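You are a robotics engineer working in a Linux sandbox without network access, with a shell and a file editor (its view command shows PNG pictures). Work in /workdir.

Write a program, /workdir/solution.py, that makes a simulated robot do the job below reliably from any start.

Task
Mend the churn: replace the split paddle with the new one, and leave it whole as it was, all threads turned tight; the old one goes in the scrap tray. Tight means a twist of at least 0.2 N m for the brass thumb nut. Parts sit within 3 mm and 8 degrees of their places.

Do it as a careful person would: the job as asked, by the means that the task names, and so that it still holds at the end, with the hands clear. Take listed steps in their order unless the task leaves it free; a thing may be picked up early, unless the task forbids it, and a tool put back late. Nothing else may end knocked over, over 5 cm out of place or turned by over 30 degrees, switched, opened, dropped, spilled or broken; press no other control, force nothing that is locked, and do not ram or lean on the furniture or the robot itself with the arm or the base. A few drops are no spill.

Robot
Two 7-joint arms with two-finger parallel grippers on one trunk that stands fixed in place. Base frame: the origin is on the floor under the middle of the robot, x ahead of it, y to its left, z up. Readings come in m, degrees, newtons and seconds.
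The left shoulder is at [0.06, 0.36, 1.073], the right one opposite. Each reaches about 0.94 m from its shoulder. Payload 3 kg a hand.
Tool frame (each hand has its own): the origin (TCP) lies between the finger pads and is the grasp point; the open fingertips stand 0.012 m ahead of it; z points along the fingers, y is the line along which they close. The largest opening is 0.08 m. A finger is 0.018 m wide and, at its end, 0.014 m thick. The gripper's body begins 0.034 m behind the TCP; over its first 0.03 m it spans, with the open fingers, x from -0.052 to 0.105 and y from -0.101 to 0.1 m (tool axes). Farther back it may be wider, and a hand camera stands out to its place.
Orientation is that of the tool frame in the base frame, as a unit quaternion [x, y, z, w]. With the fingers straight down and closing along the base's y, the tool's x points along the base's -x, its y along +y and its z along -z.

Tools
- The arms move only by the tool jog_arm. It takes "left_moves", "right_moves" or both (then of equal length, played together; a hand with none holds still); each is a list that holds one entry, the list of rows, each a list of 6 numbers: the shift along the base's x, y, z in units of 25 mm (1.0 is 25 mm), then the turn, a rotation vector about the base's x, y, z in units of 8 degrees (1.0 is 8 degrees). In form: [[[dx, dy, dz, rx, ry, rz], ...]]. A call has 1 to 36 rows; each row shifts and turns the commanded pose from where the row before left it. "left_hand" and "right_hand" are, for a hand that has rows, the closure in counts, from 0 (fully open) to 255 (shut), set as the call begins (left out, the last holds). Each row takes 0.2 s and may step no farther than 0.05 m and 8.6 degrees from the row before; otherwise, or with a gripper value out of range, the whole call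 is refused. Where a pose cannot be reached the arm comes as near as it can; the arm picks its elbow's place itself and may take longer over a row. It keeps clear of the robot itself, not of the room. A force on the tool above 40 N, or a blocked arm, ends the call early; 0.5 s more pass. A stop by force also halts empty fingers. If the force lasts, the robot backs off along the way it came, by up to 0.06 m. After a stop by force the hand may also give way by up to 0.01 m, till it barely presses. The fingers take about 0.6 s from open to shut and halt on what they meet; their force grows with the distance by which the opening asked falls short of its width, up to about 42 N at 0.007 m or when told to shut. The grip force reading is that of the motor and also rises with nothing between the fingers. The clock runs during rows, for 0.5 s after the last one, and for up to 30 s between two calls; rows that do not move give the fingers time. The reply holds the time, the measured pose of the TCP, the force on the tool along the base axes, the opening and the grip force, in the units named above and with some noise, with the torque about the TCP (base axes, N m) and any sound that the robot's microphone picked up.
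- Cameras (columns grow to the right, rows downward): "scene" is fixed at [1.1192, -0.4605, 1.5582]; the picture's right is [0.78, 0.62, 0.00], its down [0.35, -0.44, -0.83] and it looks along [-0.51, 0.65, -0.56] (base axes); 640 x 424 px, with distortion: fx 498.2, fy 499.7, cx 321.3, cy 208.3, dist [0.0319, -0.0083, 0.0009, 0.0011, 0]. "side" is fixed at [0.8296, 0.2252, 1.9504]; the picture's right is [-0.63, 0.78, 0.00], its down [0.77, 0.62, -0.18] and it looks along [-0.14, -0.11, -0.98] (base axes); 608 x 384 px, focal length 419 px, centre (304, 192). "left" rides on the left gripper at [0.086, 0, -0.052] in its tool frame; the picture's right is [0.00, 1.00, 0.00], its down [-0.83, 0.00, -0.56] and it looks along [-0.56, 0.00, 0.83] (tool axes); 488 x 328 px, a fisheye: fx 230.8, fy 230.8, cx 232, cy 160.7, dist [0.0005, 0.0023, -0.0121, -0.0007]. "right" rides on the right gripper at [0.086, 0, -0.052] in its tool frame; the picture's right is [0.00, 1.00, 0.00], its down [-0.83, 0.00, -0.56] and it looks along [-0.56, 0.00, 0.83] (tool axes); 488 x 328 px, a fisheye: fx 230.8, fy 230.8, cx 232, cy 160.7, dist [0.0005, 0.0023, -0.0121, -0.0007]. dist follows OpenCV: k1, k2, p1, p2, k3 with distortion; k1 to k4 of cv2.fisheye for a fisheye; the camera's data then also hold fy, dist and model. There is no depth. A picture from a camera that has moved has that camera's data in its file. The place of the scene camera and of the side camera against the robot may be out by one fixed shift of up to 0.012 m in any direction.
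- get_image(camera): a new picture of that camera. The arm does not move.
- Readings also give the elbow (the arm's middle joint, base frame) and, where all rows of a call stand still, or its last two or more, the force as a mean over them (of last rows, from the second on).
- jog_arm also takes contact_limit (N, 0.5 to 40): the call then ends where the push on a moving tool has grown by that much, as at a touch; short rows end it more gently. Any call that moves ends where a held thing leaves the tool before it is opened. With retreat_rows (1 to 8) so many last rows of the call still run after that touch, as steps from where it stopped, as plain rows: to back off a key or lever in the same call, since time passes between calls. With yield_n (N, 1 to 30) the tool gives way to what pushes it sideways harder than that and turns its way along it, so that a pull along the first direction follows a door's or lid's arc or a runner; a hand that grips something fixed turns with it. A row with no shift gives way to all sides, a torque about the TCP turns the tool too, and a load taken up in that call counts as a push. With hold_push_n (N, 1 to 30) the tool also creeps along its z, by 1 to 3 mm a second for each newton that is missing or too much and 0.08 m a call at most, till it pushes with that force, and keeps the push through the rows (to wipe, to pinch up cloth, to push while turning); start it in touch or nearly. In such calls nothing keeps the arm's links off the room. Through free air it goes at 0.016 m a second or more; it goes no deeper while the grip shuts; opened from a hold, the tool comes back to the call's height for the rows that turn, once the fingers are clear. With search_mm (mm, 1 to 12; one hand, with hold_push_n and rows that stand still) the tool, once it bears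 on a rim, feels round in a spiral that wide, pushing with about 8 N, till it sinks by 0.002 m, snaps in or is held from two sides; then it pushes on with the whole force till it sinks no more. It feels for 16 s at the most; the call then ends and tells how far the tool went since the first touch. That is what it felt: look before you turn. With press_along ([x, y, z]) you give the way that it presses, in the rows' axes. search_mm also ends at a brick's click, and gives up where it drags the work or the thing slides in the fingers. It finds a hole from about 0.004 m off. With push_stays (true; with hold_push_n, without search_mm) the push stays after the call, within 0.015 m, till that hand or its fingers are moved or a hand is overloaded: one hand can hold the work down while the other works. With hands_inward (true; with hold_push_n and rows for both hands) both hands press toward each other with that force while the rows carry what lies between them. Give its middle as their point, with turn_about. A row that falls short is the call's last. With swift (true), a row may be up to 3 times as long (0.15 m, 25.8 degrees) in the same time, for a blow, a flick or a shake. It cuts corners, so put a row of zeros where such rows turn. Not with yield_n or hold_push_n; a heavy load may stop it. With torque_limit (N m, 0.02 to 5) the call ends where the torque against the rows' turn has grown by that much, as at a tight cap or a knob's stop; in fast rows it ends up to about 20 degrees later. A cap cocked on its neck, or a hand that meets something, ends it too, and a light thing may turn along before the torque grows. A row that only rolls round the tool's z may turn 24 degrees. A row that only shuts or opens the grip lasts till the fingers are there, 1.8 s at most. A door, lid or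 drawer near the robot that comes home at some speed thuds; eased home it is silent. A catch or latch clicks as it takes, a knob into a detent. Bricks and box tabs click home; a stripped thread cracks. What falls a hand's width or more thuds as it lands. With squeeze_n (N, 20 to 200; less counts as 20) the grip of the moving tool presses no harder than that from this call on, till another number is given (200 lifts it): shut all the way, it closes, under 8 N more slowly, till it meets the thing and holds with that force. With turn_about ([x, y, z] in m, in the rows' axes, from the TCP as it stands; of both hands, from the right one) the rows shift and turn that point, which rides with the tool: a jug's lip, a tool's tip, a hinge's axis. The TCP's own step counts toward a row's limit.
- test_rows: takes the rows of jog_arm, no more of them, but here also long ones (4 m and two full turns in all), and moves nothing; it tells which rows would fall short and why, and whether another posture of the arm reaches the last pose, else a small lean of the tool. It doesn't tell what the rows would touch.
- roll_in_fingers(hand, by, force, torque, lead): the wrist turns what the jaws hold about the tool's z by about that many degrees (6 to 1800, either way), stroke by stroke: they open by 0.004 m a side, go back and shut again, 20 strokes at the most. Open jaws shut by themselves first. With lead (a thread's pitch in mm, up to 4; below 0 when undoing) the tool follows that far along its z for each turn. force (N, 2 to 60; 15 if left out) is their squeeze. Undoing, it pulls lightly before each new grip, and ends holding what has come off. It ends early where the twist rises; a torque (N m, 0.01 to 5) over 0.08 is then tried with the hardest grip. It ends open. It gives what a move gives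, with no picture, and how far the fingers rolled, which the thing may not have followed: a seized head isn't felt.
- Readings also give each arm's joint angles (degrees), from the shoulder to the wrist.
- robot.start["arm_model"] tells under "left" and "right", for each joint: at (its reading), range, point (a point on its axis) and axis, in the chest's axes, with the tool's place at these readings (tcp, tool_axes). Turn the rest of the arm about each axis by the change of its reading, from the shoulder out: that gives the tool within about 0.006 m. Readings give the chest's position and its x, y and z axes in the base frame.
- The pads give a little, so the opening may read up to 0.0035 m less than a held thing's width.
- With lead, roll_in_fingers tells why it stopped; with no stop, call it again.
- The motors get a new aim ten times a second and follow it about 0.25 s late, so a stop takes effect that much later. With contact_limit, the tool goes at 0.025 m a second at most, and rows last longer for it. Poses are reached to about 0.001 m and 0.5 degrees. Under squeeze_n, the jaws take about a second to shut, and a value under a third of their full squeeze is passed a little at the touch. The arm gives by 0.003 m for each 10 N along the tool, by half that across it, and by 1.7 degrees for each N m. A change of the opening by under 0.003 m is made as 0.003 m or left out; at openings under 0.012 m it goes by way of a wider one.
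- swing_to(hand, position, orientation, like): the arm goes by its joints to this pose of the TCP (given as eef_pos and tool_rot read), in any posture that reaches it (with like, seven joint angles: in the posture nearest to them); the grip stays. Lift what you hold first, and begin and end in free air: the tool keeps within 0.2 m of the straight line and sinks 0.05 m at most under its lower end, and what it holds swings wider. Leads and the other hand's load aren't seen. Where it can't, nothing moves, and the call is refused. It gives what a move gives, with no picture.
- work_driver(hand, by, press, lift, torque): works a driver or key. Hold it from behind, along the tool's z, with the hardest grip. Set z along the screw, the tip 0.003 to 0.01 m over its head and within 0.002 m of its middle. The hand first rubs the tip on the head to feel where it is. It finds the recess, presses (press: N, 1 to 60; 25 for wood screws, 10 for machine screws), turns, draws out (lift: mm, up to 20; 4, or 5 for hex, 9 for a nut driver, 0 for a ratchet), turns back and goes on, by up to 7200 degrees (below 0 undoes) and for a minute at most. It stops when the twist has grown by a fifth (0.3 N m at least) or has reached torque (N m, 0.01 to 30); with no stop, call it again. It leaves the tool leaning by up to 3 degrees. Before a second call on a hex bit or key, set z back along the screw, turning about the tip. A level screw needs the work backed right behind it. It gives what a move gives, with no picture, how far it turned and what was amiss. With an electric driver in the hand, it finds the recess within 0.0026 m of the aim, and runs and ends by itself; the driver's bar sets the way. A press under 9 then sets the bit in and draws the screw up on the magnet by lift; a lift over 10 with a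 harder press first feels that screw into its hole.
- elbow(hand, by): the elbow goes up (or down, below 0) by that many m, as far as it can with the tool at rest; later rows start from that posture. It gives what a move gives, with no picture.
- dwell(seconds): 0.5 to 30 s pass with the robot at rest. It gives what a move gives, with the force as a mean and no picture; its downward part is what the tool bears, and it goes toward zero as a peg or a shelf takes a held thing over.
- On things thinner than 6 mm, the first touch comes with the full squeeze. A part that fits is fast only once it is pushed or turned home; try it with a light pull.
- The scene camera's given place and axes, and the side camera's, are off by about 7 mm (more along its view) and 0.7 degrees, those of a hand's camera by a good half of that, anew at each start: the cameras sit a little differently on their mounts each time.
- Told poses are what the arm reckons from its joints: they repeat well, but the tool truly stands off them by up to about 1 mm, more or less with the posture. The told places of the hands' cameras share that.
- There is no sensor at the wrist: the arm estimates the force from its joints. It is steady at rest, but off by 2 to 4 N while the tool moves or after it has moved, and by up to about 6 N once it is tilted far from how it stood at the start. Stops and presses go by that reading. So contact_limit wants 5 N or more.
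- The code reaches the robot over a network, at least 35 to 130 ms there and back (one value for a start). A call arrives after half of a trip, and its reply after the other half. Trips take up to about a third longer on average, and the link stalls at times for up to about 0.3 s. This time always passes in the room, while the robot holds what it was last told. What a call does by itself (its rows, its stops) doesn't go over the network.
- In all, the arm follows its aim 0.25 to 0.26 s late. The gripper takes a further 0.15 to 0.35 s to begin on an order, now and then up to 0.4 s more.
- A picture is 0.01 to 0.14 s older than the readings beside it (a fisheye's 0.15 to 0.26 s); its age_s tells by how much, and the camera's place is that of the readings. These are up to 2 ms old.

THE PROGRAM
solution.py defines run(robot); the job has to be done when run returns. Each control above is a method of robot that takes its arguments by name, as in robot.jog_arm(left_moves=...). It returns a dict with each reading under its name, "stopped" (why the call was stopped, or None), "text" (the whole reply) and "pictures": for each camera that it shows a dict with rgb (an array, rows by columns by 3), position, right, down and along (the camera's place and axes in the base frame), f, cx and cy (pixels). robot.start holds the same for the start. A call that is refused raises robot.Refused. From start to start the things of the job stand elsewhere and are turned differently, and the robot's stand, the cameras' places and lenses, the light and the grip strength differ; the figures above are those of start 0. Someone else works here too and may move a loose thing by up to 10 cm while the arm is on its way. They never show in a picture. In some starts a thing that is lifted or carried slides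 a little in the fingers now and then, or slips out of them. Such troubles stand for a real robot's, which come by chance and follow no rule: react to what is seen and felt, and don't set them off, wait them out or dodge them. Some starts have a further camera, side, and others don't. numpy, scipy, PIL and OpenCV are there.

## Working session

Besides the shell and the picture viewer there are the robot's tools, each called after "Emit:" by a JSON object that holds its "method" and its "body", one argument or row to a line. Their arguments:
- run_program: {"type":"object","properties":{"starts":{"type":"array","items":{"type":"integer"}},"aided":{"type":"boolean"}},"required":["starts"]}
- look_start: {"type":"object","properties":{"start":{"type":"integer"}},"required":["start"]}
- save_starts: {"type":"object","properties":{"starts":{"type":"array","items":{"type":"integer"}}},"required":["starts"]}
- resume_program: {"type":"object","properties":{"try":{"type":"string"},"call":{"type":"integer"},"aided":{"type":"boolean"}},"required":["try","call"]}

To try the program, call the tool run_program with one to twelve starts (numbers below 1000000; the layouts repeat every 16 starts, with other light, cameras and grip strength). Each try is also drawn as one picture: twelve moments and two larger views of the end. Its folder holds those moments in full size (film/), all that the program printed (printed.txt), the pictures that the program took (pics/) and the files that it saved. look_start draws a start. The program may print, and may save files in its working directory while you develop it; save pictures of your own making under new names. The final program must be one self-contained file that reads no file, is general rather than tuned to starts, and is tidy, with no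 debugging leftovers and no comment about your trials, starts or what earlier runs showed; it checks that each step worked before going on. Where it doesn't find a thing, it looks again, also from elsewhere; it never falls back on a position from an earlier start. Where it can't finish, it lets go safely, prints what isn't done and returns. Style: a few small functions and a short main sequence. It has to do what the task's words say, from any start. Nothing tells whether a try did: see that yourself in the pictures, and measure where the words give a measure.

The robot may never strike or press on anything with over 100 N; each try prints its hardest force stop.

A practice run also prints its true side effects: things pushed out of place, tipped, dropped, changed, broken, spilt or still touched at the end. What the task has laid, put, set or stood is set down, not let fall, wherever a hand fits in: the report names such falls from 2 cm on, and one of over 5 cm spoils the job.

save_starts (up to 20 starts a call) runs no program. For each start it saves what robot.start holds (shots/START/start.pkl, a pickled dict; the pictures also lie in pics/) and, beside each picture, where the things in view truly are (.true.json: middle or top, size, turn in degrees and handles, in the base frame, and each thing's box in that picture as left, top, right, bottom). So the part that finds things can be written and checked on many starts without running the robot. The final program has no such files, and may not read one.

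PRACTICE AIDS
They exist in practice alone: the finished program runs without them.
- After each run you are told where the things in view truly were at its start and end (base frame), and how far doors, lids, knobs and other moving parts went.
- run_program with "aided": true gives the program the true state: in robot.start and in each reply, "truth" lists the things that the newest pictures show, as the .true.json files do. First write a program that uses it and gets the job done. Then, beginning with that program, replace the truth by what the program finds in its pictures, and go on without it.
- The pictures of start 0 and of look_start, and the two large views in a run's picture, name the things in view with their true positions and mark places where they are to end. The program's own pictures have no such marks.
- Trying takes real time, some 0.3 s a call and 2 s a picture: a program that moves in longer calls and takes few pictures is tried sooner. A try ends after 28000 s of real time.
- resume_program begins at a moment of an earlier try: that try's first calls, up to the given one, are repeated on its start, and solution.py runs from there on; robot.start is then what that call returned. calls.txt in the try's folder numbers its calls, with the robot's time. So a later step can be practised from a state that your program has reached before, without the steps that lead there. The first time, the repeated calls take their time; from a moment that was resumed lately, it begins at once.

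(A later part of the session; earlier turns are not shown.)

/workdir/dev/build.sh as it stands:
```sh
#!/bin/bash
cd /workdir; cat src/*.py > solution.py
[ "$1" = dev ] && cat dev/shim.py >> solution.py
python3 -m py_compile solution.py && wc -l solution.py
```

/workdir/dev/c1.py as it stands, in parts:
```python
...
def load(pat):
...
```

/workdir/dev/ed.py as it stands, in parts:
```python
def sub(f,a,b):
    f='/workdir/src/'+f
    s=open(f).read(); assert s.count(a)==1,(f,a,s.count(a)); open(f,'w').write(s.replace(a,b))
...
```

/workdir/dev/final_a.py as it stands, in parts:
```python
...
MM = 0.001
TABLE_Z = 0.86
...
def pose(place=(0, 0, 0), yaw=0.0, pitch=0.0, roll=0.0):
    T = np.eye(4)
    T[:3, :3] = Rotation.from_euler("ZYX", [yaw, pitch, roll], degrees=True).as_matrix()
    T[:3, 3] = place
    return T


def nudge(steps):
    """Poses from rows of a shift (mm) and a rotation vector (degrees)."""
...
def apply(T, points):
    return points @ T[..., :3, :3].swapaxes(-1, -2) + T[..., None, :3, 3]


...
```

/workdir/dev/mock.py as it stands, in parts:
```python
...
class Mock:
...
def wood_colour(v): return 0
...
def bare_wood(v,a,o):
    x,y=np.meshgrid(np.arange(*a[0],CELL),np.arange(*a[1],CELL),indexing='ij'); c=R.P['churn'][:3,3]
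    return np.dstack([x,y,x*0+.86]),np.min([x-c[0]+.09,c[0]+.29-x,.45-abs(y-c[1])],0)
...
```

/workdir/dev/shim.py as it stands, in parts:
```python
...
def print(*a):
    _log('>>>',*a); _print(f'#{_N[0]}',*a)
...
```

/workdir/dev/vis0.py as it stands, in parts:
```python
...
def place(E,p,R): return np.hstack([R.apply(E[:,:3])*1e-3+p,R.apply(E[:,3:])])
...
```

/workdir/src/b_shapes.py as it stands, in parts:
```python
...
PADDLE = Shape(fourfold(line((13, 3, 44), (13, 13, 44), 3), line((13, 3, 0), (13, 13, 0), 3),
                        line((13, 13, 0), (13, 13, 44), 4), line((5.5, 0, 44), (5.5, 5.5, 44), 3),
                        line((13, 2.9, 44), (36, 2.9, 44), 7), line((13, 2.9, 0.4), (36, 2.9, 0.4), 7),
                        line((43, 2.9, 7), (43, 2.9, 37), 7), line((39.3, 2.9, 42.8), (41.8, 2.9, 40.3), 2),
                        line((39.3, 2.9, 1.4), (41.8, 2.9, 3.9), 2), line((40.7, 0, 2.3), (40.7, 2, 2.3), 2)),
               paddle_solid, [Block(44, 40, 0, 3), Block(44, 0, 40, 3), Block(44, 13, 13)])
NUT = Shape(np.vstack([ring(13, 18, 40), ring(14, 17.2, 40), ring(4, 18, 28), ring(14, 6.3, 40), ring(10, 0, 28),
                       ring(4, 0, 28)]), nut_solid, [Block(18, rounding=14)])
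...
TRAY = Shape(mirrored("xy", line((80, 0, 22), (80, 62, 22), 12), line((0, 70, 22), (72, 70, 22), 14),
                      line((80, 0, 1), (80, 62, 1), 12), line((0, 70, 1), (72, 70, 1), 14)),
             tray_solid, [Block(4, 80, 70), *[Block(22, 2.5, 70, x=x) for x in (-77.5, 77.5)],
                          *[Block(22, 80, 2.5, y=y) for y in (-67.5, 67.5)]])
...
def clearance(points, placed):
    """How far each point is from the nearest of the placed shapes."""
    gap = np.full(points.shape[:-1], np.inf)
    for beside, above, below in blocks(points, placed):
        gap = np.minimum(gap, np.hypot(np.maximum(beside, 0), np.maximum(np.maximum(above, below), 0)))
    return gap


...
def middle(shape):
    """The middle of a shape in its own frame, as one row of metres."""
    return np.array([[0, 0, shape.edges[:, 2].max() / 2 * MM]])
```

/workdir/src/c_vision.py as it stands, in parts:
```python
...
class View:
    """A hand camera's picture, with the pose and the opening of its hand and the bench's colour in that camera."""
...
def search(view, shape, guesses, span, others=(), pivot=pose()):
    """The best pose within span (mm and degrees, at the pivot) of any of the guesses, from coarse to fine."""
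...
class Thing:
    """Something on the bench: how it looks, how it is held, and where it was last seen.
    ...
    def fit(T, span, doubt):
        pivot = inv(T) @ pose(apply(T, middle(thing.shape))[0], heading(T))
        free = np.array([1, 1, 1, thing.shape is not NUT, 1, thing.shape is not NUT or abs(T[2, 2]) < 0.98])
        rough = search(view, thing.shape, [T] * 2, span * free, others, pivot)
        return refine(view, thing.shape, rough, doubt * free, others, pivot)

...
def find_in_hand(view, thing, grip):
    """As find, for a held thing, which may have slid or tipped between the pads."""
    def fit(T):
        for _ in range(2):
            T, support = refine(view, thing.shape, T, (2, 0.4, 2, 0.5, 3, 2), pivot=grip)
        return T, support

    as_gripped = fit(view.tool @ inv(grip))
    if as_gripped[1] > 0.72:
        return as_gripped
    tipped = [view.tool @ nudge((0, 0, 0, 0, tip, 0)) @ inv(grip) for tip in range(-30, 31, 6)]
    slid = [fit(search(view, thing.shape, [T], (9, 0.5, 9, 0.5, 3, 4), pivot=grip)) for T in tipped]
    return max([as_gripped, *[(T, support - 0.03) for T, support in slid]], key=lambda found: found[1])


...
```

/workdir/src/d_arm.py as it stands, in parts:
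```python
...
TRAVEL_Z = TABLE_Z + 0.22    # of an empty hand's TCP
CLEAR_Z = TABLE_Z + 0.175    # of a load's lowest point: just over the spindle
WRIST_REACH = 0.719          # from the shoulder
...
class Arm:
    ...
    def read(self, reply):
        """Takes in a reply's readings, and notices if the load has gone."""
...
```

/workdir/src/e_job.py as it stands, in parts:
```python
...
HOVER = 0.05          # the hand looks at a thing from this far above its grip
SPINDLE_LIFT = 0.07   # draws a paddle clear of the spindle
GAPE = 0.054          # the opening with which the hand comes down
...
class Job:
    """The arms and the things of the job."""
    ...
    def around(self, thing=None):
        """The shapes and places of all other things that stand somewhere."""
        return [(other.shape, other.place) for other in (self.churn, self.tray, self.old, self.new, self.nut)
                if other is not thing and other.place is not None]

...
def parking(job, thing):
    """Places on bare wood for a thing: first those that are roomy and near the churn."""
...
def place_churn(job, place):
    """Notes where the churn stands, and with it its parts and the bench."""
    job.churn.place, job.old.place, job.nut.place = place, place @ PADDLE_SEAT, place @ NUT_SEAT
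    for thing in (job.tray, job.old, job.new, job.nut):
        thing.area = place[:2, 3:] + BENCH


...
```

View /workdir/view/a.png

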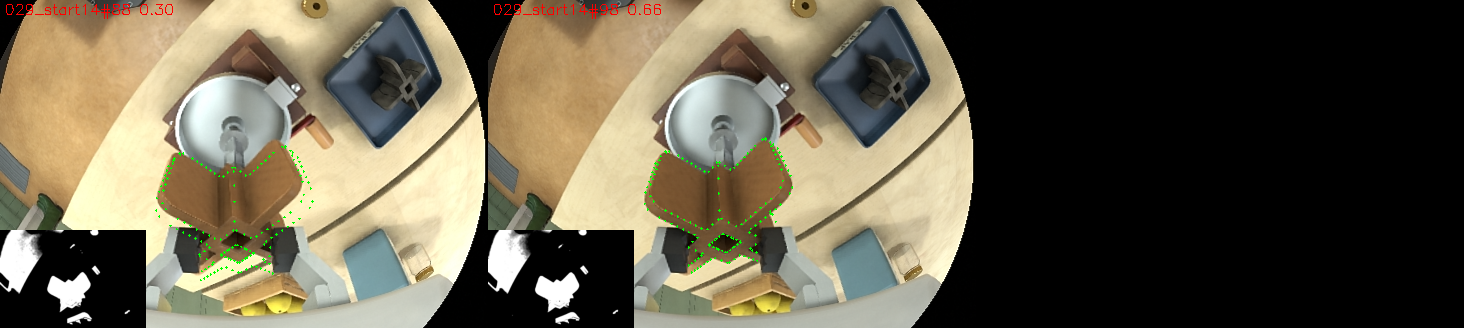

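```bash
cd /workdir; cat dev/c1.py | head -30; cat > dev/c18.py <<'E'
# in-hand benchmark
import sys
exec(open('dev/c1.py').read())
SH={'split paddle':PADDLE,'new paddle':PADDLE,'thumb nut':NUT}
res=[]
for r in sorted(glob.glob('runs/02[2-9]_*')+glob.glob('runs/030_*'))[int(sys.argv[1])::2]:
    try: L=load(r)
    except Exception: continue
    for e in L:
        for f in e.get('finds',[]):
            if f['f']!='find_in_hand': continue
            t=[t for t in e['truth'] or [] if t['name'].endswith(f['thing'])]
            if not t: continue
            th=Thing(f['thing'],SH[f['thing']],None,0,0,[0]); v=View(e['pic'],e['tool'],e['w'],f['mount'],0)
            t0=time.time(); T,s=find_in_hand(v,th,f['others']); c=np.array(t[0]['centre'])
            err=lambda T: norm(apply(T,middle(th.shape))[0]-c)*1e3
            res.append((r[5:],e['n'],f['thing'][:5],round(err(v.tool@inv(f['others'])),1),'old',round(err(f['r'][0]),1),round(f['r'][1],2),'new',round(err(T),1),round(s,2),round(time.time()-t0,1)))
for x in res:
    if x[3]>4 or x[5]>3 or x[8]>3: print(*x)
print(len(res),'mean err old %.2f new %.2f'%(np.mean([x[5] for x in res]),np.mean([x[8] for x in res])))
E
python3 - <<'E'
exec(open('/workdir/dev/ed.py').read())
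sub('c_vision.py','''    tipped = [view.tool @ nudge((0, 0, 0, 0, tip, 0)) @ inv(grip) for tip in range(-30, 31, 6)]
    slid = [fit(search(view, thing.shape, [T], (9, 0.5, 9, 0.5, 3, 4), pivot=grip)) for T in tipped]
''','''    tipped = [view.tool @ nudge((0, 0, sag, 0, tip, 0)) @ inv(grip) for sag in (0, 12) for tip in range(-30, 31, 6)]
    slid = [fit(search(view, thing.shape, [T], (9, 0.5, 7, 0.5, 3, 6), pivot=grip)) for T in tipped]
''')
sub('d_arm.py','CLEAR_Z = TABLE_Z + 0.175    # of a load\'s lowest point: just over the spindle','CLEAR_Z = TABLE_Z + 0.18     # of a load\'s lowest point: over the spindle, even if the load sags')
sub('e_job.py','SPINDLE_LIFT = 0.07   #','SPINDLE_LIFT = 0.075  #')
E
(python3 dev/c18.py 0 > /tmp/a0 2>&1 & python3 dev/c18.py 1 > /tmp/a1 2>&1; wait); cat /tmp/a0 /tmp/a1 | tail -40
```

```text
exec(open('dev/lib.py').read())
def load(pat):
    for r in sorted(sum((glob.glob(p) for p in pat.split(',')),[])):
        try: L=pickle.load(open(r+'/log.pkl','rb'))
        except Exception: continue
        wood={e['side']:wood_colour(View(e['pic'],e['tool'],e['w'],MOUNT,0)) for e in L if e['n']==0}
        for e in L:
            fs=[f for f in e.get('finds',[]) if isinstance(f,dict)]
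            if fs and wood:
                e['run']=r[5:]; e['view']=View(e['pic'],e['tool'],e['w'],fs[0]['mount'],wood[e['side']]); e['tr']={t['name'].replace('brass ',''):t for t in e['truth'] or []}; e['finds']=fs
                yield e
def inner(v,shape,T,others=()):
    ed=v.visible(shape,T,others)
    return v.colour(apply(T,.75*ed[:,:3]*MM+.25*middle(shape))[None])[0] if len(ed)>24 else None
022_start14 77 split 11.8 old 0.5 0.66 new 0.5 0.66 1.2
025_start4 141 new p 4.7 old 1.7 0.7 new 1.7 0.69 1.0
027_start9 152 thumb 4.5 old 1.5 0.67 new 1.5 0.67 1.2
027_start9 155 thumb 1.3 old 2.0 0.52 new 3.1 0.54 1.2
147 mean err old 1.29 new 1.30
029_start14 88 new p 15.1 old 8.1 0.3 new 0.5 0.62 1.0
029_start14 98 new p 14.8 old 1.2 0.66 new 0.9 0.7 1.0
029_start58 76 split 14.1 old 1.3 0.63 new 1.2 0.63 1.1
030_start68 82 split 11.9 old 1.7 0.63 new 1.7 0.63 0.7
124 mean err old 1.37 new 1.30
```

```bash
cd /workdir; dev/build.sh dev; (python3 dev/mock.py 16 > /tmp/a0 2>&1 & python3 dev/mock.py 32 r > /tmp/a1 2>&1; wait); grep -c "is mended" /tmp/a0 /tmp/a1; grep -hE "Stopped|\[\(|Error|not clear" /tmp/a0 /tmp/a1 | cut -c1-200; grep -ho "room [0-9.-]*" /tmp/a0 /tmp/a1 | sort | head -3
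```

```text
1442 solution.py
/tmp/a0:16
/tmp/a1:32
room 0.004
room 0.004
room 0.004
```

Emit:
{"method": "run_program", "body": {
  "starts": [105,72,73,74,75,76,77,78,79,80,81,82],
  "aided": true
}}

```text
start 105: the program ran to its end; ended at 402 s after 217 calls; force stops 0; side effects: none; picture: runs/032_start105/film.png
truly, at the start (base frame, m): new paddle middle [0.851, -0.03, 0.882], turned -10.0 degrees; brass thumb nut middle [0.68, 0.05, 1.017], turned -90.0 degrees; split paddle middle [0.68, 0.05, 0.986], turned -90.0 degrees; scrap tray top [0.746, 0.23, 0.864], turned -96.0 degrees; scrap tray middle [0.746, 0.23, 0.871], turned -96.0 degrees
truly, at the end (base frame, m): new paddle middle [0.68, 0.05, 0.986], turned 0.0 degrees; brass thumb nut middle [0.68, 0.05, 1.017], turned 107.0 degrees; split paddle middle [0.748, 0.231, 0.886], turned -96.0 degrees; scrap tray top [0.746, 0.23, 0.864], turned -96.0 degrees
truly, parts that move: ripening tomato tray slides from 0 (shut) to 270 (open) mm: 0 at the start, 0 to 0 on the way, 0 at the end; keeper tray slides from 0 (shut) to 270 (open) mm: 0.1 at the start, 0.1 to 0.1 on the way, 0.1 at the end; pippin tray slides from 0 (shut) to 270 (open) mm: 0 at the start, 0 to 0 on the way, 0 at the end; pearmain tray slides from 0 (shut) to 270 (open) mm: 0 at the start, 0 to 0 on the way, 0 at the end; produce scale pan slides from -1 (shut) to 14 (open) mm: 0 at the start, 0 to 0 on the way, 0 at the end; winter lemon tray slides from 0 (shut) to 270 (open) mm: 0 at the start, 0 to 0 on the way, 0 at the end
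#58 the thumb nut slipped out of the fingers; looking for it
#100 the new paddle slipped out of the fingers; looking for it
#110 the new paddle slipped out of the fingers; looking for it
#214 The thumb nut is home and stands a twist of 0.45 N m.
#214 The churn is mended.
robot time 402.4

start 72: the program ran to its end; ended at 314 s after 190 calls; force stops 0; side effects: none; picture: runs/032_start72/film.png
truly, at the start (base frame, m): new paddle middle [0.775, 0.135, 0.882], turned -154.0 degrees; brass thumb nut middle [0.63, 0.2, 1.017], turned -90.0 degrees; split paddle middle [0.63, 0.2, 0.986], turned -90.0 degrees; scrap tray top [0.65, 0.384, 0.864], turned -80.0 degrees; scrap tray middle [0.65, 0.384, 0.871], turned -80.0 degrees
truly, at the end (base frame, m): new paddle middle [0.63, 0.2, 0.986], turned -90.0 degrees; brass thumb nut middle [0.63, 0.2, 1.017], turned 63.0 degrees; split paddle middle [0.651, 0.385, 0.886], turned -80.0 degrees; scrap tray top [0.65, 0.384, 0.864], turned -80.0 degrees; scrap tray middle [0.65, 0.384, 0.871], turned -80.0 degrees
truly, parts that move: ripening tomato tray slides from 0 (shut) to 270 (open) mm: 0 at the start, 0 to 0 on the way, 0 at the end; keeper tray slides from 0 (shut) to 270 (open) mm: 0.1 at the start, 0.1 to 0.1 on the way, 0.1 at the end; winter lemon tray slides from 0 (shut) to 270 (open) mm: 0 at the start, 0 to 0 on the way, 0 at the end; early quince tray slides from 0 (shut) to 270 (open) mm: 0 at the start, 0 to 0 on the way, 0 at the end; pippin tray slides from 0 (shut) to 270 (open) mm: 0 at the start, 0 to 0 on the way, 0 at the end; pearmain tray slides from 0 (shut) to 270 (open) mm: 0 at the start, 0 to 0 on the way, 0 at the end; produce scale pan slides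 from -1 (shut) to 14 (open) mm: 0 at the start, 0 to 0 on the way, 0 at the end
#187 The thumb nut is home and stands a twist of 0.38 N m.
#187 The churn is mended.
robot time 313.9

start 73: the program ran to its end; ended at 308 s after 181 calls; force stops 0; side effects: none; picture: runs/032_start73/film.png
truly, at the start (base frame, m): new paddle middle [0.851, -0.03, 0.882], turned -10.0 degrees; brass thumb nut middle [0.68, 0.05, 1.017], turned -90.0 degrees; split paddle middle [0.68, 0.05, 0.986], turned -90.0 degrees; scrap tray top [0.746, 0.23, 0.864], turned -96.0 degrees
truly, at the end (base frame, m): new paddle middle [0.68, 0.05, 0.986], turned 0.0 degrees; brass thumb nut middle [0.68, 0.05, 1.017], turned 83.0 degrees; split paddle middle [0.748, 0.231, 0.886], turned -96.0 degrees; scrap tray top [0.746, 0.23, 0.864], turned -96.0 degrees
truly, parts that move: ripening tomato tray slides from 0 (shut) to 270 (open) mm: 0 at the start, 0 to 0 on the way, 0 at the end; keeper tray slides from 0 (shut) to 270 (open) mm: 0.1 at the start, 0.1 to 0.1 on the way, 0.1 at the end; winter lemon tray slides from 0 (shut) to 270 (open) mm: 0 at the start, 0 to 0 on the way, 0 at the end; early quince tray slides from 0 (shut) to 270 (open) mm: 0 at the start, 0 to 0 on the way, 0 at the end; pippin tray slides from 0 (shut) to 270 (open) mm: 0 at the start, 0 to 0 on the way, 0 at the end; pearmain tray slides from 0 (shut) to 270 (open) mm: 0 at the start, 0 to 0 on the way, 0 at the end; produce scale pan slides from -1 (shut) to 14 (open) mm: 0 at the start, 0 to 0 on the way, 0 at the end
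#178 The thumb nut is home and stands a twist of 0.34 N m.
#178 The churn is mended.
robot time 307.6

start 74: the program ran to its end; ended at 320 s after 174 calls; force stops 0; side effects: none; picture: runs/032_start74/film.png
truly, at the start (base frame, m): new paddle middle [0.711, -0.148, 0.882], turned -116.0 degrees; brass thumb nut middle [0.68, 0.1, 1.017], turned -90.0 degrees; split paddle middle [0.68, 0.1, 0.986], turned -90.0 degrees; scrap tray top [0.822, 0.3, 0.864], turned -72.0 degrees
truly, at the end (base frame, m): new paddle middle [0.68, 0.1, 0.986], turned -90.0 degrees; brass thumb nut middle [0.68, 0.1, 1.017], turned 75.0 degrees; split paddle middle [0.825, 0.302, 0.886], turned -101.0 degrees; scrap tray top [0.822, 0.3, 0.864], turned -72.0 degrees
truly, parts that move: ripening tomato tray slides from 0 (shut) to 270 (open) mm: 0 at the start, 0 to 0 on the way, 0 at the end; keeper tray slides from 0 (shut) to 270 (open) mm: 0.1 at the start, 0.1 to 0.1 on the way, 0.1 at the end; produce scale pan slides from -1 (shut) to 14 (open) mm: 0 at the start, 0 to 0 on the way, 0 at the end
#171 The thumb nut is home and stands a twist of 0.43 N m.
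#171 The churn is mended.
robot time 319.6

start 75: the program ran to its end; ended at 317 s after 187 calls; force stops 0; side effects: none; picture: runs/032_start75/film.png
truly, at the start (base frame, m): new paddle middle [0.821, -0.094, 0.882], turned 18.0 degrees; brass thumb nut middle [0.68, 0.1, 1.017], turned -90.0 degrees; split paddle middle [0.68, 0.1, 0.986], turned -90.0 degrees; scrap tray top [0.726, 0.371, 0.864], turned -96.0 degrees
truly, at the end (base frame, m): new paddle middle [0.68, 0.1, 0.986], turned 0.0 degrees; brass thumb nut middle [0.68, 0.1, 1.017], turned -74.0 degrees; split paddle middle [0.725, 0.371, 0.886], turned -96.0 degrees; scrap tray top [0.726, 0.371, 0.864], turned -96.0 degrees
truly, parts that move: ripening tomato tray slides from 0 (shut) to 270 (open) mm: 0 at the start, 0 to 0 on the way, 0 at the end; keeper tray slides from 0 (shut) to 270 (open) mm: 0.1 at the start, 0.1 to 0.1 on the way, 0.1 at the end; pippin tray slides from 0 (shut) to 270 (open) mm: 0 at the start, 0 to 0 on the way, 0 at the end; pearmain tray slides from 0 (shut) to 270 (open) mm: 0 at the start, 0 to 0 on the way, 0 at the end; winter lemon tray slides from 0 (shut) to 270 (open) mm: 0 at the start, 0 to 0 on the way, 0 at the end; produce scale pan slides from -1 (shut) to 14 (open) mm: 0 at the start, 0 to 0 on the way, 0 at the end; early quince tray slides from 0 (shut) to 270 (open) mm: 0 at the start, 0 to 0 on the way, 0 at the end
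#184 The thumb nut is home and stands a twist of 0.44 N m.
#184 The churn is mended.
robot time 317.4

start 76: the program ran to its end; ended at 299 s after 170 calls; force stops 0; side effects: none; picture: runs/032_start76/film.png
truly, at the start (base frame, m): new paddle middle [0.65, 0.087, 0.882], turned 140.0 degrees; brass thumb nut middle [0.63, 0.2, 1.017], turned -90.0 degrees; split paddle middle [0.63, 0.2, 0.986], turned -90.0 degrees; scrap tray top [0.743, 0.461, 0.864], turned -67.0 degrees
truly, at the end (base frame, m): new paddle middle [0.63, 0.2, 0.986], turned 90.0 degrees; brass thumb nut middle [0.63, 0.2, 1.017], turned -58.0 degrees; split paddle middle [0.743, 0.463, 0.886], turned -97.0 degrees; scrap tray top [0.743, 0.461, 0.864], turned -67.0 degrees
truly, parts that move: ripening tomato tray slides from 0 (shut) to 270 (open) mm: 0 at the start, 0 to 0 on the way, 0 at the end; keeper tray slides from 0 (shut) to 270 (open) mm: 0.1 at the start, 0.1 to 0.1 on the way, 0.1 at the end; pippin tray slides from 0 (shut) to 270 (open) mm: 0 at the start, 0 to 0 on the way, 0 at the end; pearmain tray slides from 0 (shut) to 270 (open) mm: 0 at the start, 0 to 0 on the way, 0 at the end; winter lemon tray slides from 0 (shut) to 270 (open) mm: 0 at the start, 0 to 0 on the way, 0 at the end
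#167 The thumb nut is home and stands a twist of 0.46 N m.
#167 The churn is mended.
robot time 299.2

start 77: the program ran to its end; ended at 306 s after 175 calls; force stops 0; side effects: none; picture: runs/032_start77/film.png
truly, at the start (base frame, m): new paddle middle [0.755, -0.086, 0.882], turned 110.0 degrees; brass thumb nut middle [0.68, 0.05, 1.017], turned -90.0 degrees; split paddle middle [0.68, 0.05, 0.986], turned -90.0 degrees; scrap tray top [0.7, 0.244, 0.864], turned -74.0 degrees
truly, at the end (base frame, m): new paddle middle [0.68, 0.05, 0.986], turned 90.0 degrees; brass thumb nut middle [0.68, 0.05, 1.017], turned 81.0 degrees; split paddle middle [0.699, 0.244, 0.886], turned -103.0 degrees; scrap tray top [0.7, 0.244, 0.864], turned -74.0 degrees
truly, parts that move: keeper tray slides from 0 (shut) to 270 (open) mm: 0.1 at the start, 0.1 to 0.1 on the way, 0.1 at the end; ripening tomato tray slides from 0 (shut) to 270 (open) mm: 0 at the start, 0 to 0 on the way, 0 at the end; winter lemon tray slides from 0 (shut) to 270 (open) mm: 0 at the start, 0 to 0 on the way, 0 at the end; early quince tray slides from 0 (shut) to 270 (open) mm: 0 at the start, 0 to 0 on the way, 0 at the end; pippin tray slides from 0 (shut) to 270 (open) mm: 0 at the start, 0 to 0 on the way, 0 at the end; pearmain tray slides from 0 (shut) to 270 (open) mm: 0 at the start, 0 to 0 on the way, 0 at the end; produce scale pan slides from -1 (shut) to 14 (open) mm: 0 at the start, 0 to 0 on the way, 0 at the end
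#172 The thumb nut is home and stands a twist of 0.53 N m.
#172 The churn is mended.
robot time 306.0

start 78: the program ran to its end; ended at 334 s after 180 calls; force stops 0; side effects: none; picture: runs/032_start78/film.png
truly, at the start (base frame, m): new paddle middle [0.657, -0.218, 0.882], turned -62.0 degrees; brass thumb nut middle [0.68, 0.05, 1.017], turned -90.0 degrees; split paddle middle [0.68, 0.05, 0.986], turned -90.0 degrees; scrap tray top [0.794, 0.23, 0.864], turned -85.0 degrees
truly, at the end (base frame, m): new paddle middle [0.68, 0.05, 0.986], turned -90.0 degrees; brass thumb nut middle [0.68, 0.05, 1.017], turned -11.0 degrees; split paddle middle [0.793, 0.23, 0.886], turned -85.0 degrees; scrap tray top [0.794, 0.23, 0.864], turned -85.0 degrees
truly, parts that move: keeper tray slides from 0 (shut) to 270 (open) mm: 0.1 at the start, 0.1 to 0.1 on the way, 0.1 at the end; ripening tomato tray slides from 0 (shut) to 270 (open) mm: 0 at the start, 0 to 0 on the way, 0 at the end; pippin tray slides from 0 (shut) to 270 (open) mm: 0 at the start, 0 to 0 on the way, 0 at the end; pearmain tray slides from 0 (shut) to 270 (open) mm: 0 at the start, 0 to 0 on the way, 0 at the end; produce scale pan slides from -1 (shut) to 14 (open) mm: 0 at the start, 0 to 0 on the way, 0 at the end; winter lemon tray slides from 0 (shut) to 270 (open) mm: 0 at the start, 0 to 0 on the way, 0 at the end
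#89 the new paddle slipped out of the fingers; looking for it
#177 The thumb nut is home and stands a twist of 0.43 N m.
#177 The churn is mended.
robot time 334.1

start 79: the program ran to its end; ended at 328 s after 182 calls; force stops 0; side effects: none; picture: runs/032_start79/film.png
truly, at the start (base frame, m): new paddle middle [0.735, -0.247, 0.882], turned -126.0 degrees; brass thumb nut middle [0.68, 0.05, 1.017], turned -90.0 degrees; split paddle middle [0.68, 0.05, 0.986], turned -90.0 degrees; scrap tray top [0.689, 0.312, 0.864], turned -91.0 degrees; scrap tray middle [0.689, 0.312, 0.871], turned -91.0 degrees
truly, at the end (base frame, m): new paddle middle [0.68, 0.05, 0.986], turned -90.0 degrees; brass thumb nut middle [0.68, 0.05, 1.017], turned -76.0 degrees; split paddle middle [0.69, 0.312, 0.886], turned -90.0 degrees; scrap tray top [0.689, 0.312, 0.864], turned -91.0 degrees
truly, parts that move: keeper tray slides from 0 (shut) to 270 (open) mm: 0.1 at the start, 0.1 to 0.1 on the way, 0.1 at the end; ripening tomato tray slides from 0 (shut) to 270 (open) mm: 0 at the start, 0 to 0 on the way, 0 at the end; pippin tray slides from 0 (shut) to 270 (open) mm: 0 at the start, 0 to 0 on the way, 0 at the end; pearmain tray slides from 0 (shut) to 270 (open) mm: 0 at the start, 0 to 0 on the way, 0 at the end; produce scale pan slides from -1 (shut) to 14 (open) mm: 0 at the start, 0 to 0 on the way, 0 at the end; winter lemon tray slides from 0 (shut) to 270 (open) mm: 0 at the start, 0 to 0 on the way, 0 at the end; early quince tray slides from 0 (shut) to 270 (open) mm: 0 at the start, 0 to 0 on the way, 0 at the end
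#179 The thumb nut is home and stands a twist of 0.45 N m.
#179 The churn is mended.
robot time 328.4

start 80: the program ran to its end; ended at 305 s after 170 calls; force stops 0; side effects: none; picture: runs/032_start80/film.png
truly, at the start (base frame, m): new paddle middle [0.77, -0.102, 0.882], turned -137.0 degrees; brass thumb nut middle [0.73, 0.05, 1.017], turned -90.0 degrees; split paddle middle [0.73, 0.05, 0.986], turned -90.0 degrees; scrap tray top [0.826, 0.339, 0.864], turned -118.0 degrees
truly, at the end (base frame, m): new paddle middle [0.73, 0.05, 0.986], turned 180.0 degrees; brass thumb nut middle [0.73, 0.05, 1.017], turned -45.0 degrees; split paddle middle [0.829, 0.339, 0.886], turned -89.0 degrees; scrap tray top [0.826, 0.339, 0.864], turned -118.0 degrees
truly, parts that move: keeper tray slides from 0 (shut) to 270 (open) mm: 0.1 at the start, 0.1 to 0.1 on the way, 0.1 at the end; ripening tomato tray slides from 0 (shut) to 270 (open) mm: 0 at the start, 0 to 0 on the way, 0 at the end; pippin tray slides from 0 (shut) to 270 (open) mm: 0 at the start, 0 to 0 on the way, 0 at the end; pearmain tray slides from 0 (shut) to 270 (open) mm: 0 at the start, 0 to 0 on the way, 0 at the end; winter lemon tray slides from 0 (shut) to 270 (open) mm: 0 at the start, 0 to 0 on the way, 0 at the end; early quince tray slides from 0 (shut) to 270 (open) mm: 0 at the start, 0 to 0 on the way, 0 at the end
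#167 The thumb nut is home and stands a twist of 0.34 N m.
#167 The churn is mended.
robot time 305.3

start 81: the program ran to its end; ended at 174 s after 91 calls; force stops 0; side effects: dasher nut on the floor; picture: runs/032_start81/film.png
truly, at the start (base frame, m): new paddle middle [0.755, 0.025, 0.882], turned -69.0 degrees; brass thumb nut middle [0.73, 0.15, 1.017], turned -90.0 degrees; split paddle middle [0.73, 0.15, 0.986], turned -90.0 degrees; scrap tray top [0.784, 0.35, 0.864], turned -79.0 degrees
truly, at the end (base frame, m): new paddle middle [0.758, 0.011, 0.882], turned -24.0 degrees; brass thumb nut middle [0.055, 0.089, 0.014], turned -134.0 degrees; split paddle middle [0.73, 0.15, 0.986], turned -90.0 degrees; scrap tray top [0.784, 0.35, 0.864], turned -79.0 degrees
truly, parts that move: keeper tray slides from 0 (shut) to 270 (open) mm: 0.1 at the start, 0.1 to 0.1 on the way, 0.1 at the end; ripening tomato tray slides from 0 (shut) to 270 (open) mm: 0 at the start, 0 to 0 on the way, 0 at the end
#59 the thumb nut slipped out of the fingers; looking for it
#88 Stopped: the thumb nut is nowhere to be seen. Not done: park nut, scrap old paddle, fit new paddle, seat nut, tighten nut
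robot time 173.5

start 82: the program ran to its end; ended at 302 s after 171 calls; force stops 0; side effects: none; picture: runs/032_start82/film.png
truly, at the start (base frame, m): new paddle middle [0.733, -0.116, 0.882], turned -20.0 degrees; brass thumb nut middle [0.68, 0.05, 1.017], turned -90.0 degrees; split paddle middle [0.68, 0.05, 0.986], turned -90.0 degrees; scrap tray top [0.814, 0.224, 0.864], turned -108.0 degrees
truly, at the end (base frame, m): new paddle middle [0.68, 0.05, 0.986], turned 0.0 degrees; brass thumb nut middle [0.68, 0.05, 1.017], turned -41.0 degrees; split paddle middle [0.816, 0.226, 0.886], turned -77.0 degrees; scrap tray top [0.814, 0.224, 0.864], turned -108.0 degrees
truly, parts that move: ripening tomato tray slides from 0 (shut) to 270 (open) mm: 0 at the start, 0 to 0 on the way, 0 at the end; keeper tray slides from 0 (shut) to 270 (open) mm: 0.1 at the start, 0.1 to 0.1 on the way, 0.1 at the end; pippin tray slides from 0 (shut) to 270 (open) mm: 0 at the start, 0 to 0 on the way, 0 at the end; pearmain tray slides from 0 (shut) to 270 (open) mm: 0 at the start, 0 to 0 on the way, 0 at the end; produce scale pan slides from -1 (shut) to 14 (open) mm: 0 at the start, 0 to 0 on the way, 0 at the end
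#168 The thumb nut is home and stands a twist of 0.43 N m.
#168 The churn is mended.
robot time 302.2
```

```bash
cd /workdir; for s in 81 105; do awk '/^#55 /{f=1} /^#63 /{f=0} f' runs/032_start$s/log.txt | sed -E "s/ T\[[^]]*\]//; s/truth.*'thumb nut': (\([^)]*\)).*/truth \1/" | cut -c1-200 | grep -v places; echo; done;  grep -h "held thing left" runs/029*/log.txt runs/03*/log.txt | sed -E 's/ F\[.*STOP stopped in/ /; s/\(.*//' | cut -c1-150
```

```text
#55 t101.5 L jog_ n13 d[0.0,0.0,1.0,-0.0,-0.0,294.0] {} -> [730.0,149.8,1033.6,84.8,0.3,-0.2] F[-0.2,-0.1,-0.8] w0.0273 g39.6 q7 99.5 
#56 t103.1 L jog_ n5 d[0.0,0.0,20.0,0.0,-0.0,0.0] {'contact_limit': 8} -> [730.2,149.9,1053.6,84.6,0.2,-0.3] F[-1.0,1.2,-0.4] w0.0273 g39.7 q7 99.4 
#57 t104.4 L jog_ n1 d[0.0,0.0,0.0,0.0,0.0,0.0] {'left_hand': 173} -> [730.1,149.9,1053.4,84.6,0.3,-0.2] F[-1.0,1.2,-0.4] w0.0276 g21.5 q7 99.4 
===== park_nut
#58 t106.0 L jog_ n13 d[-41.8,-188.0,-127.3,-0.0,0.0,-24.6] {} -> [703.7,32.3,1056.2,69.2,-0.1,-0.3] F[-0.8,1.9,0.4] w0.0255 g0.0 q7 95.0 STOP stopped in row 5 (left hand): the held thing left the too
      | heard: thud, thud
#59 t107.1 R dwel n0 d[0.0,0.0,0.0,0.0,0.0,0.0] {'seconds': 0.5} -> [419.7,-420.4,1249.4,0.1,-0.1,-0.0] F[-0.5,-0.1,0.2] w0.08 g0.1 q7 -4.0 
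      | heard: thud, thud
>>> the thumb nut slipped out of the fingers; looking for it
#60 t108.3 L jog_ n1 d[0.0,0.0,0.0,0.0,0.0,0.0] {'left_hand': 143} -> [703.6,32.1,1056.3,69.3,0.1,-0.3] F[-0.8,1.6,-0.6] w0.0355 g0.1 q7 95.0 
      | heard: thud, thud
#61 t108.3 L get_ n0 d[0.0,0.0,0.0,0.0,0.0,0.0] {'camera': 'left'} -> [703.6,32.1,1056.3,69.3,0.1,-0.3] F[-0.8,1.6,-0.6] w0.0355 g0.1 q7 95.0 
      truth ([0.498, 0.545, 0.021], -127.0, 89)
      find thumb nut: None support 0.00 cpu 0.5
#62 t112.2 L jog_ n13 d[-183.7,117.7,163.8,0.2,0.2,-69.2] {'left_hand': 0} -> [520.0,150.4,1219.6,0.0,0.3,0.0] F[0.1,0.6,1.3] w0.08 g0.1 q7 24.6 

#55 t102.2 L jog_ n5 d[0.0,0.0,20.0,0.0,-0.0,0.0] {'contact_limit': 8} -> [680.1,49.9,1054.3,75.2,-0.1,-0.2] F[0.4,0.6,-2.2] w0.0273 g38.7 q7 100.5 
#56 t103.5 L jog_ n1 d[0.0,0.0,0.0,0.0,0.0,0.0] {'left_hand': 173} -> [680.0,50.0,1053.8,75.2,-0.1,-0.2] F[0.1,0.4,-2.9] w0.0278 g20.3 q7 100.5 
===== park_nut
#57 t107.0 L jog_ n17 d[-22.2,328.9,-127.3,-0.0,0.0,14.6] {} -> [658.8,379.5,970.5,90.2,-0.2,0.1] F[0.1,-0.2,-0.3] w0.0254 g0.0 q7 84.9 STOP stopped in row 15 (left hand): the held thing left the tool
      | heard: thud
#58 t108.1 R dwel n0 d[0.0,0.0,0.0,0.0,0.0,0.0] {'seconds': 0.5} -> [419.6,-419.4,1250.1,0.0,0.0,0.0] F[0.0,0.0,-0.6] w0.0799 g0.2 q7 -3.4 
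>>> the thumb nut slipped out of the fingers; looking for it
#59 t109.3 L jog_ n1 d[0.0,0.0,0.0,0.0,0.0,0.0] {'left_hand': 143} -> [658.9,379.4,970.6,90.2,-0.3,-0.0] F[-0.8,2.3,-1.7] w0.0354 g0.0 q7 84.8 
#60 t109.3 L get_ n0 d[0.0,0.0,0.0,0.0,0.0,0.0] {'camera': 'left'} -> [658.9,379.4,970.6,90.2,-0.3,-0.0] F[-0.8,2.3,-1.7] w0.0354 g0.0 q7 84.8 
      truth ([0.658, 0.372, 0.869], 116.0, 0)
      find thumb nut: ([657.9, 372.8, 859.4, 0.0, 0.0, 0.0], 'mid', [657.9, 372.8, 868.4], 'tilt 0') support 0.88 cpu 2.9
      plan left w 0.0272 open 0.054 hand [657.9, 372.8, 875.4, 0.0, 0.0, 0.0] cpu 0.2
#61 t117.9 L jog_ n24 d[-0.9,-6.7,-45.1,-0.2,0.1,-90.2] {'left_hand': 83} -> [657.2,373.2,925.5,-0.1,0.0,-0.0] F[-0.4,1.2,-0.3] w0.0543 g0.2 q7 -4.1 
#62 t117.9 L get_ n0 d[0.0,0.0,0.0,0.0,0.0,0.0] {'camera': 'left'} -> [657.2,373.2,925.5,-0.1,0.0,-0.0] F[-0.4,1.2,-0.3] w0.0543 g0.2 q7 -4.1 
      truth ([0.658, 0.372, 0.869], 116.0, 0)
      find thumb nut: ([657.8, 371.8, 860.9, 0.0, 0.0, 0.0], 'mid', [657.8, 371.8, 869.9], 'tilt 0') support 0.75 cpu 3.1

#87 t161.5 R jog_ n14 d[-122.2,230.9,126.1,0.0,0.0,-24.1] {} -> [736.5,-56.4,1070.7,-33.9,-0.2,-0.2]  row 9 
#86 t158.4 L jog_ n11 d[0.0,0.0,50.0,0.0,0.0,0.0] {'contact_limit': 15} -> [774.4,135.9,928.3,161.1,0.2,0.1]  row 8 
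#84 t155.6 R jog_ n14 d[-30.5,248.2,124.4,-0.0,0.0,26.5] {} -> [708.1,-125.3,1069.7,21.0,-6.9,-0.1]  row 5 
#97 t197.3 L jog_ n13 d[-21.3,251.2,126.6,-0.1,0.1,32.9] {} -> [681.5,58.8,1071.0,39.4,-13.9,0.1]  row 10 
#58 t102.7 L jog_ n12 d[-22.5,-149.7,-127.5,-0.2,-0.2,-23.7] {} -> [658.5,1.2,969.6,59.9,0.3,0.0]  row 10 
#90 t171.2 R jog_ n16 d[23.1,333.3,123.8,0.1,-0.0,22.7] {} -> [665.1,-106.3,1068.7,30.9,-6.9,-0.1]  row 8 
#109 t207.2 L jog_ n11 d[17.8,166.4,125.5,-0.2,-0.0,0.5] {} -> [673.9,18.6,1051.0,30.3,-0.2,-0.3]  row 7 
#71 t128.8 L jog_ n14 d[0.0,0.0,70.0,-0.0,-0.0,0.0] {'contact_limit': 15} -> [680.2,49.9,1039.0,-44.9,0.0,0.1]  row 8 
#61 t108.0 L jog_ n30 d[-19.9,127.9,-126.3,-0.1,0.1,-165.8] {} -> [658.9,178.3,924.6,-90.8,0.1,-0.1]  row 30 
#70 t127.0 L jog_ n13 d[17.0,197.0,-120.8,-0.0,0.0,-2.2] {} -> [694.7,209.0,1069.7,42.7,0.3,-0.4]  row 6 
#84 t165.9 L jog_ n11 d[0.0,0.0,-52.7,-0.0,-0.0,0.0] {'contact_limit': 8} -> [699.1,246.3,936.9,-72.0,0.3,0.2]  row 8 
#57 t107.0 L jog_ n17 d[-22.2,328.9,-127.3,-0.0,0.0,14.6] {} -> [658.8,379.5,970.5,90.2,-0.2,0.1]  row 15 
#99 t184.6 R jog_ n11 d[0.0,0.0,50.0,0.0,-0.0,0.0] {'contact_limit': 15} -> [850.7,-29.6,933.2,34.7,-21.3,0.2]  row 9 
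#109 t213.4 R jog_ n11 d[0.0,0.0,50.0,0.0,-0.0,0.0] {'contact_limit': 15} -> [846.9,-27.8,925.8,34.3,-20.7,-0.5]  row 7 
#88 t161.9 R jog_ n14 d[22.6,268.1,129.2,0.0,0.0,-27.7] {} -> [656.4,-217.6,1012.4,-17.1,-0.2,0.0]  row 3 
#58 t106.0 L jog_ n13 d[-41.8,-188.0,-127.3,-0.0,0.0,-24.6] {} -> [703.7,32.3,1056.2,69.2,-0.1,-0.3]  row 5 
```

```bash
cd /workdir; cat > dev/p9.py <<'E'
# parking choice from logged survey pictures: first good view (old) against all survey views
import sys,re,ast
exec(open('dev/mock.py').read().split('class View:')[0])
for r in sorted(glob.glob('runs/029_*')+glob.glob('runs/03[02]_*'))[int(sys.argv[1])::2]:
    txt=open(r+'/log.txt').read(); L=pickle.load(open(r+'/log.pkl','rb'))
    pl=[ast.literal_eval(m) for m in re.findall(r'places (\{.*?\}) mount',txt)]
    P=lambda x: pose(np.array(x[:3])*MM,*x[3:])
    s=pl[1]; last=int(re.findall(r'#(\d+) ',txt.split('===== undo_nut')[0])[-1])
    job=Job(Mock(0)); place_churn(job,P(s['churn'])); job.tray.place=P(s['scrap tray']); job.new.place=P(s['new paddle'])
    e0=[e for e in L if e['n']==0 and e['side']=='left'][0]; mount=[f['mount'] for e in L if e['side']=='left' for f in e.get('finds',[])][0]
    wood=wood_colour(View(e0['pic'],e0['tool'],e0['w'],mount,0)); maps=[]
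    for e in L:
        if e['n']<=last and e['side']=='left':
            maps.append([p[::5,::5] for p in bare_wood(View(e['pic'],e['tool'],e['w'],mount,wood),job.nut.area+(.02,-.02),job.around())])
    job.bare=maps[0][0],np.max([m[1] for m in maps],0)
    def info(p):
        route=np.linspace(job.churn.place[:3,3],p,30); route[:,2]=TABLE_Z+.01
        return '%4.0f %4.0f clear %3.0f'%(*((p-job.churn.place[:3,3])[:2]*1e3),clearance(route,[(TRAY,job.tray.place),(PADDLE,job.new.place)]).min()*1e3)
    old=P(pl[3]['thumb nut'])[:3,3] if len(pl)>3 else np.zeros(3)
    print(r[5:].ljust(13),'L%2d'%(int(r.split('start')[1])%16),'old',info(old),' | new',info(parking(job,job.nut).places[0][:3,3]),len(maps))
E
(python3 dev/p9.py 0 > /tmp/a0 2>&1 & python3 dev/p9.py 1 > /tmp/a1 2>&1; wait); cat /tmp/a0 /tmp/a1 | sort -k2,3 -s | sort -t L -k2n
```

```text
    job=Job(Mock(0)); place_churn(job,P(s['churn'])); job.tray.place=P(s['scrap tray']); job.new.place=P(s['new paddle'])
    job=Job(Mock(0)); place_churn(job,P(s['churn'])); job.tray.place=P(s['scrap tray']); job.new.place=P(s['new paddle'])
  File "/workdir/dev/p9.py", line 9, in <module>
  File "/workdir/dev/p9.py", line 9, in <module>
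  File "<string>", line 248, in __init__
  File "<string>", line 248, in __init__
  File "<string>", line 675, in __init__
  File "<string>", line 675, in __init__
  File "<string>", line 894, in __init__
  File "<string>", line 894, in __init__
Traceback (most recent call last):
Traceback (most recent call last):
TypeError: 'int' object is not subscriptable
TypeError: 'int' object is not subscriptable
```

```bash
cd /workdir; sed -i 's/job=Job(Mock(0));/V=View; View=lambda *a: None; job=Job(Mock(0)); View=V;/' dev/p9.py; (python3 dev/p9.py 0 > /tmp/a0 2>&1 & python3 dev/p9.py 1 > /tmp/a1 2>&1; wait); cat /tmp/a0 /tmp/a1 | sort -t L -k2n | cut -c5-
```

```text
start64   L 0 old  -21  169 clear  79  | new  -20  170 clear  78 3
start80   L 0 old  -21  151 clear 100  | new    0  170 clear  73 3
start65   L 1 old  -17 -230 clear   1  | new  160  -50 clear  75 5
start81   L 1 old -730 -150 clear  82  | new  120 -170 clear  11 3
start66   L 2 old  -20  149 clear  58  | new  -20  150 clear  58 3
start82   L 2 old  -22  149 clear  56  | new  -20  150 clear  55 3
start67   L 3 old    1 -187 clear  93  | new    0 -150 clear  94 4
start20   L 4 old  -24 -190 clear 116  | new  -20 -150 clear 116 3
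start68   L 4 old  -21 -170 clear 118  | new  -20 -150 clear 118 3
start21   L 5 old   -3  147 clear  77  | new  -20  150 clear  77 3
start69   L 5 old   19  149 clear  72  | new    0  150 clear  74 3
start38   L 6 old  -23 -149 clear 114  | new  -20 -150 clear 111 3
start70   L 6 old  -22 -173 clear  94  | new   20 -150 clear  98 3
start71   L 7 old  -23  147 clear  61  | new  -20 -150 clear  74 3
start24   L 8 old   -4 -170 clear  97  | new    0 -150 clear  97 4
start72   L 8 old   -2 -190 clear  96  | new  -20 -150 clear  96 3
start57   L 9 old  -20 -168 clear 105  | new  -20 -150 clear 105 3
start105  L 9 old  -21  329 clear   0  | new    0 -150 clear 103 3
start73   L 9 old  -20 -171 clear 104  | new  -20 -150 clear 104 4
start26   L10 old  -20  150 clear 101  | new  -20 -150 clear  80 3
start42   L10 old  -21  170 clear  94  | new  -20 -150 clear  80 3
start58   L10 old  -20  151 clear 100  | new    0  150 clear  82 3
start74   L10 old  -20  170 clear  98  | new  -20 -150 clear  80 3
start43   L11 old  -17 -167 clear 128  | new  -20 -150 clear 137 3
start59   L11 old   61  128 clear  60  | new  -20 -150 clear 136 3
start75   L11 old  -35  126 clear  71  | new  -20 -150 clear 142 3
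start60   L12 old    1  150 clear  79  | new    0  150 clear  80 3
start76   L12 old  -21  147 clear  87  | new  -20  150 clear  87 3
start61   L13 old  -37 -212 clear  64  | new  -40 -130 clear  81 3
start77   L13 old  -25 -188 clear  48  | new  -40 -130 clear  71 3
start14   L14 old  -22  146 clear  63  | new  -20 -150 clear  88 3
start30   L14 old   -0 -171 clear  75  | new    0 -150 clear  93 3
start62   L14 old  -20  149 clear  63  | new   20 -150 clear  99 3
start78   L14 old  -40  131 clear  79  | new  -20 -150 clear  81 3
start63   L15 old  -19  128 clear  53  | new  -20 -150 clear 130 3
start79   L15 old   80  132 clear  51  | new  -20 -150 clear 130 3
```

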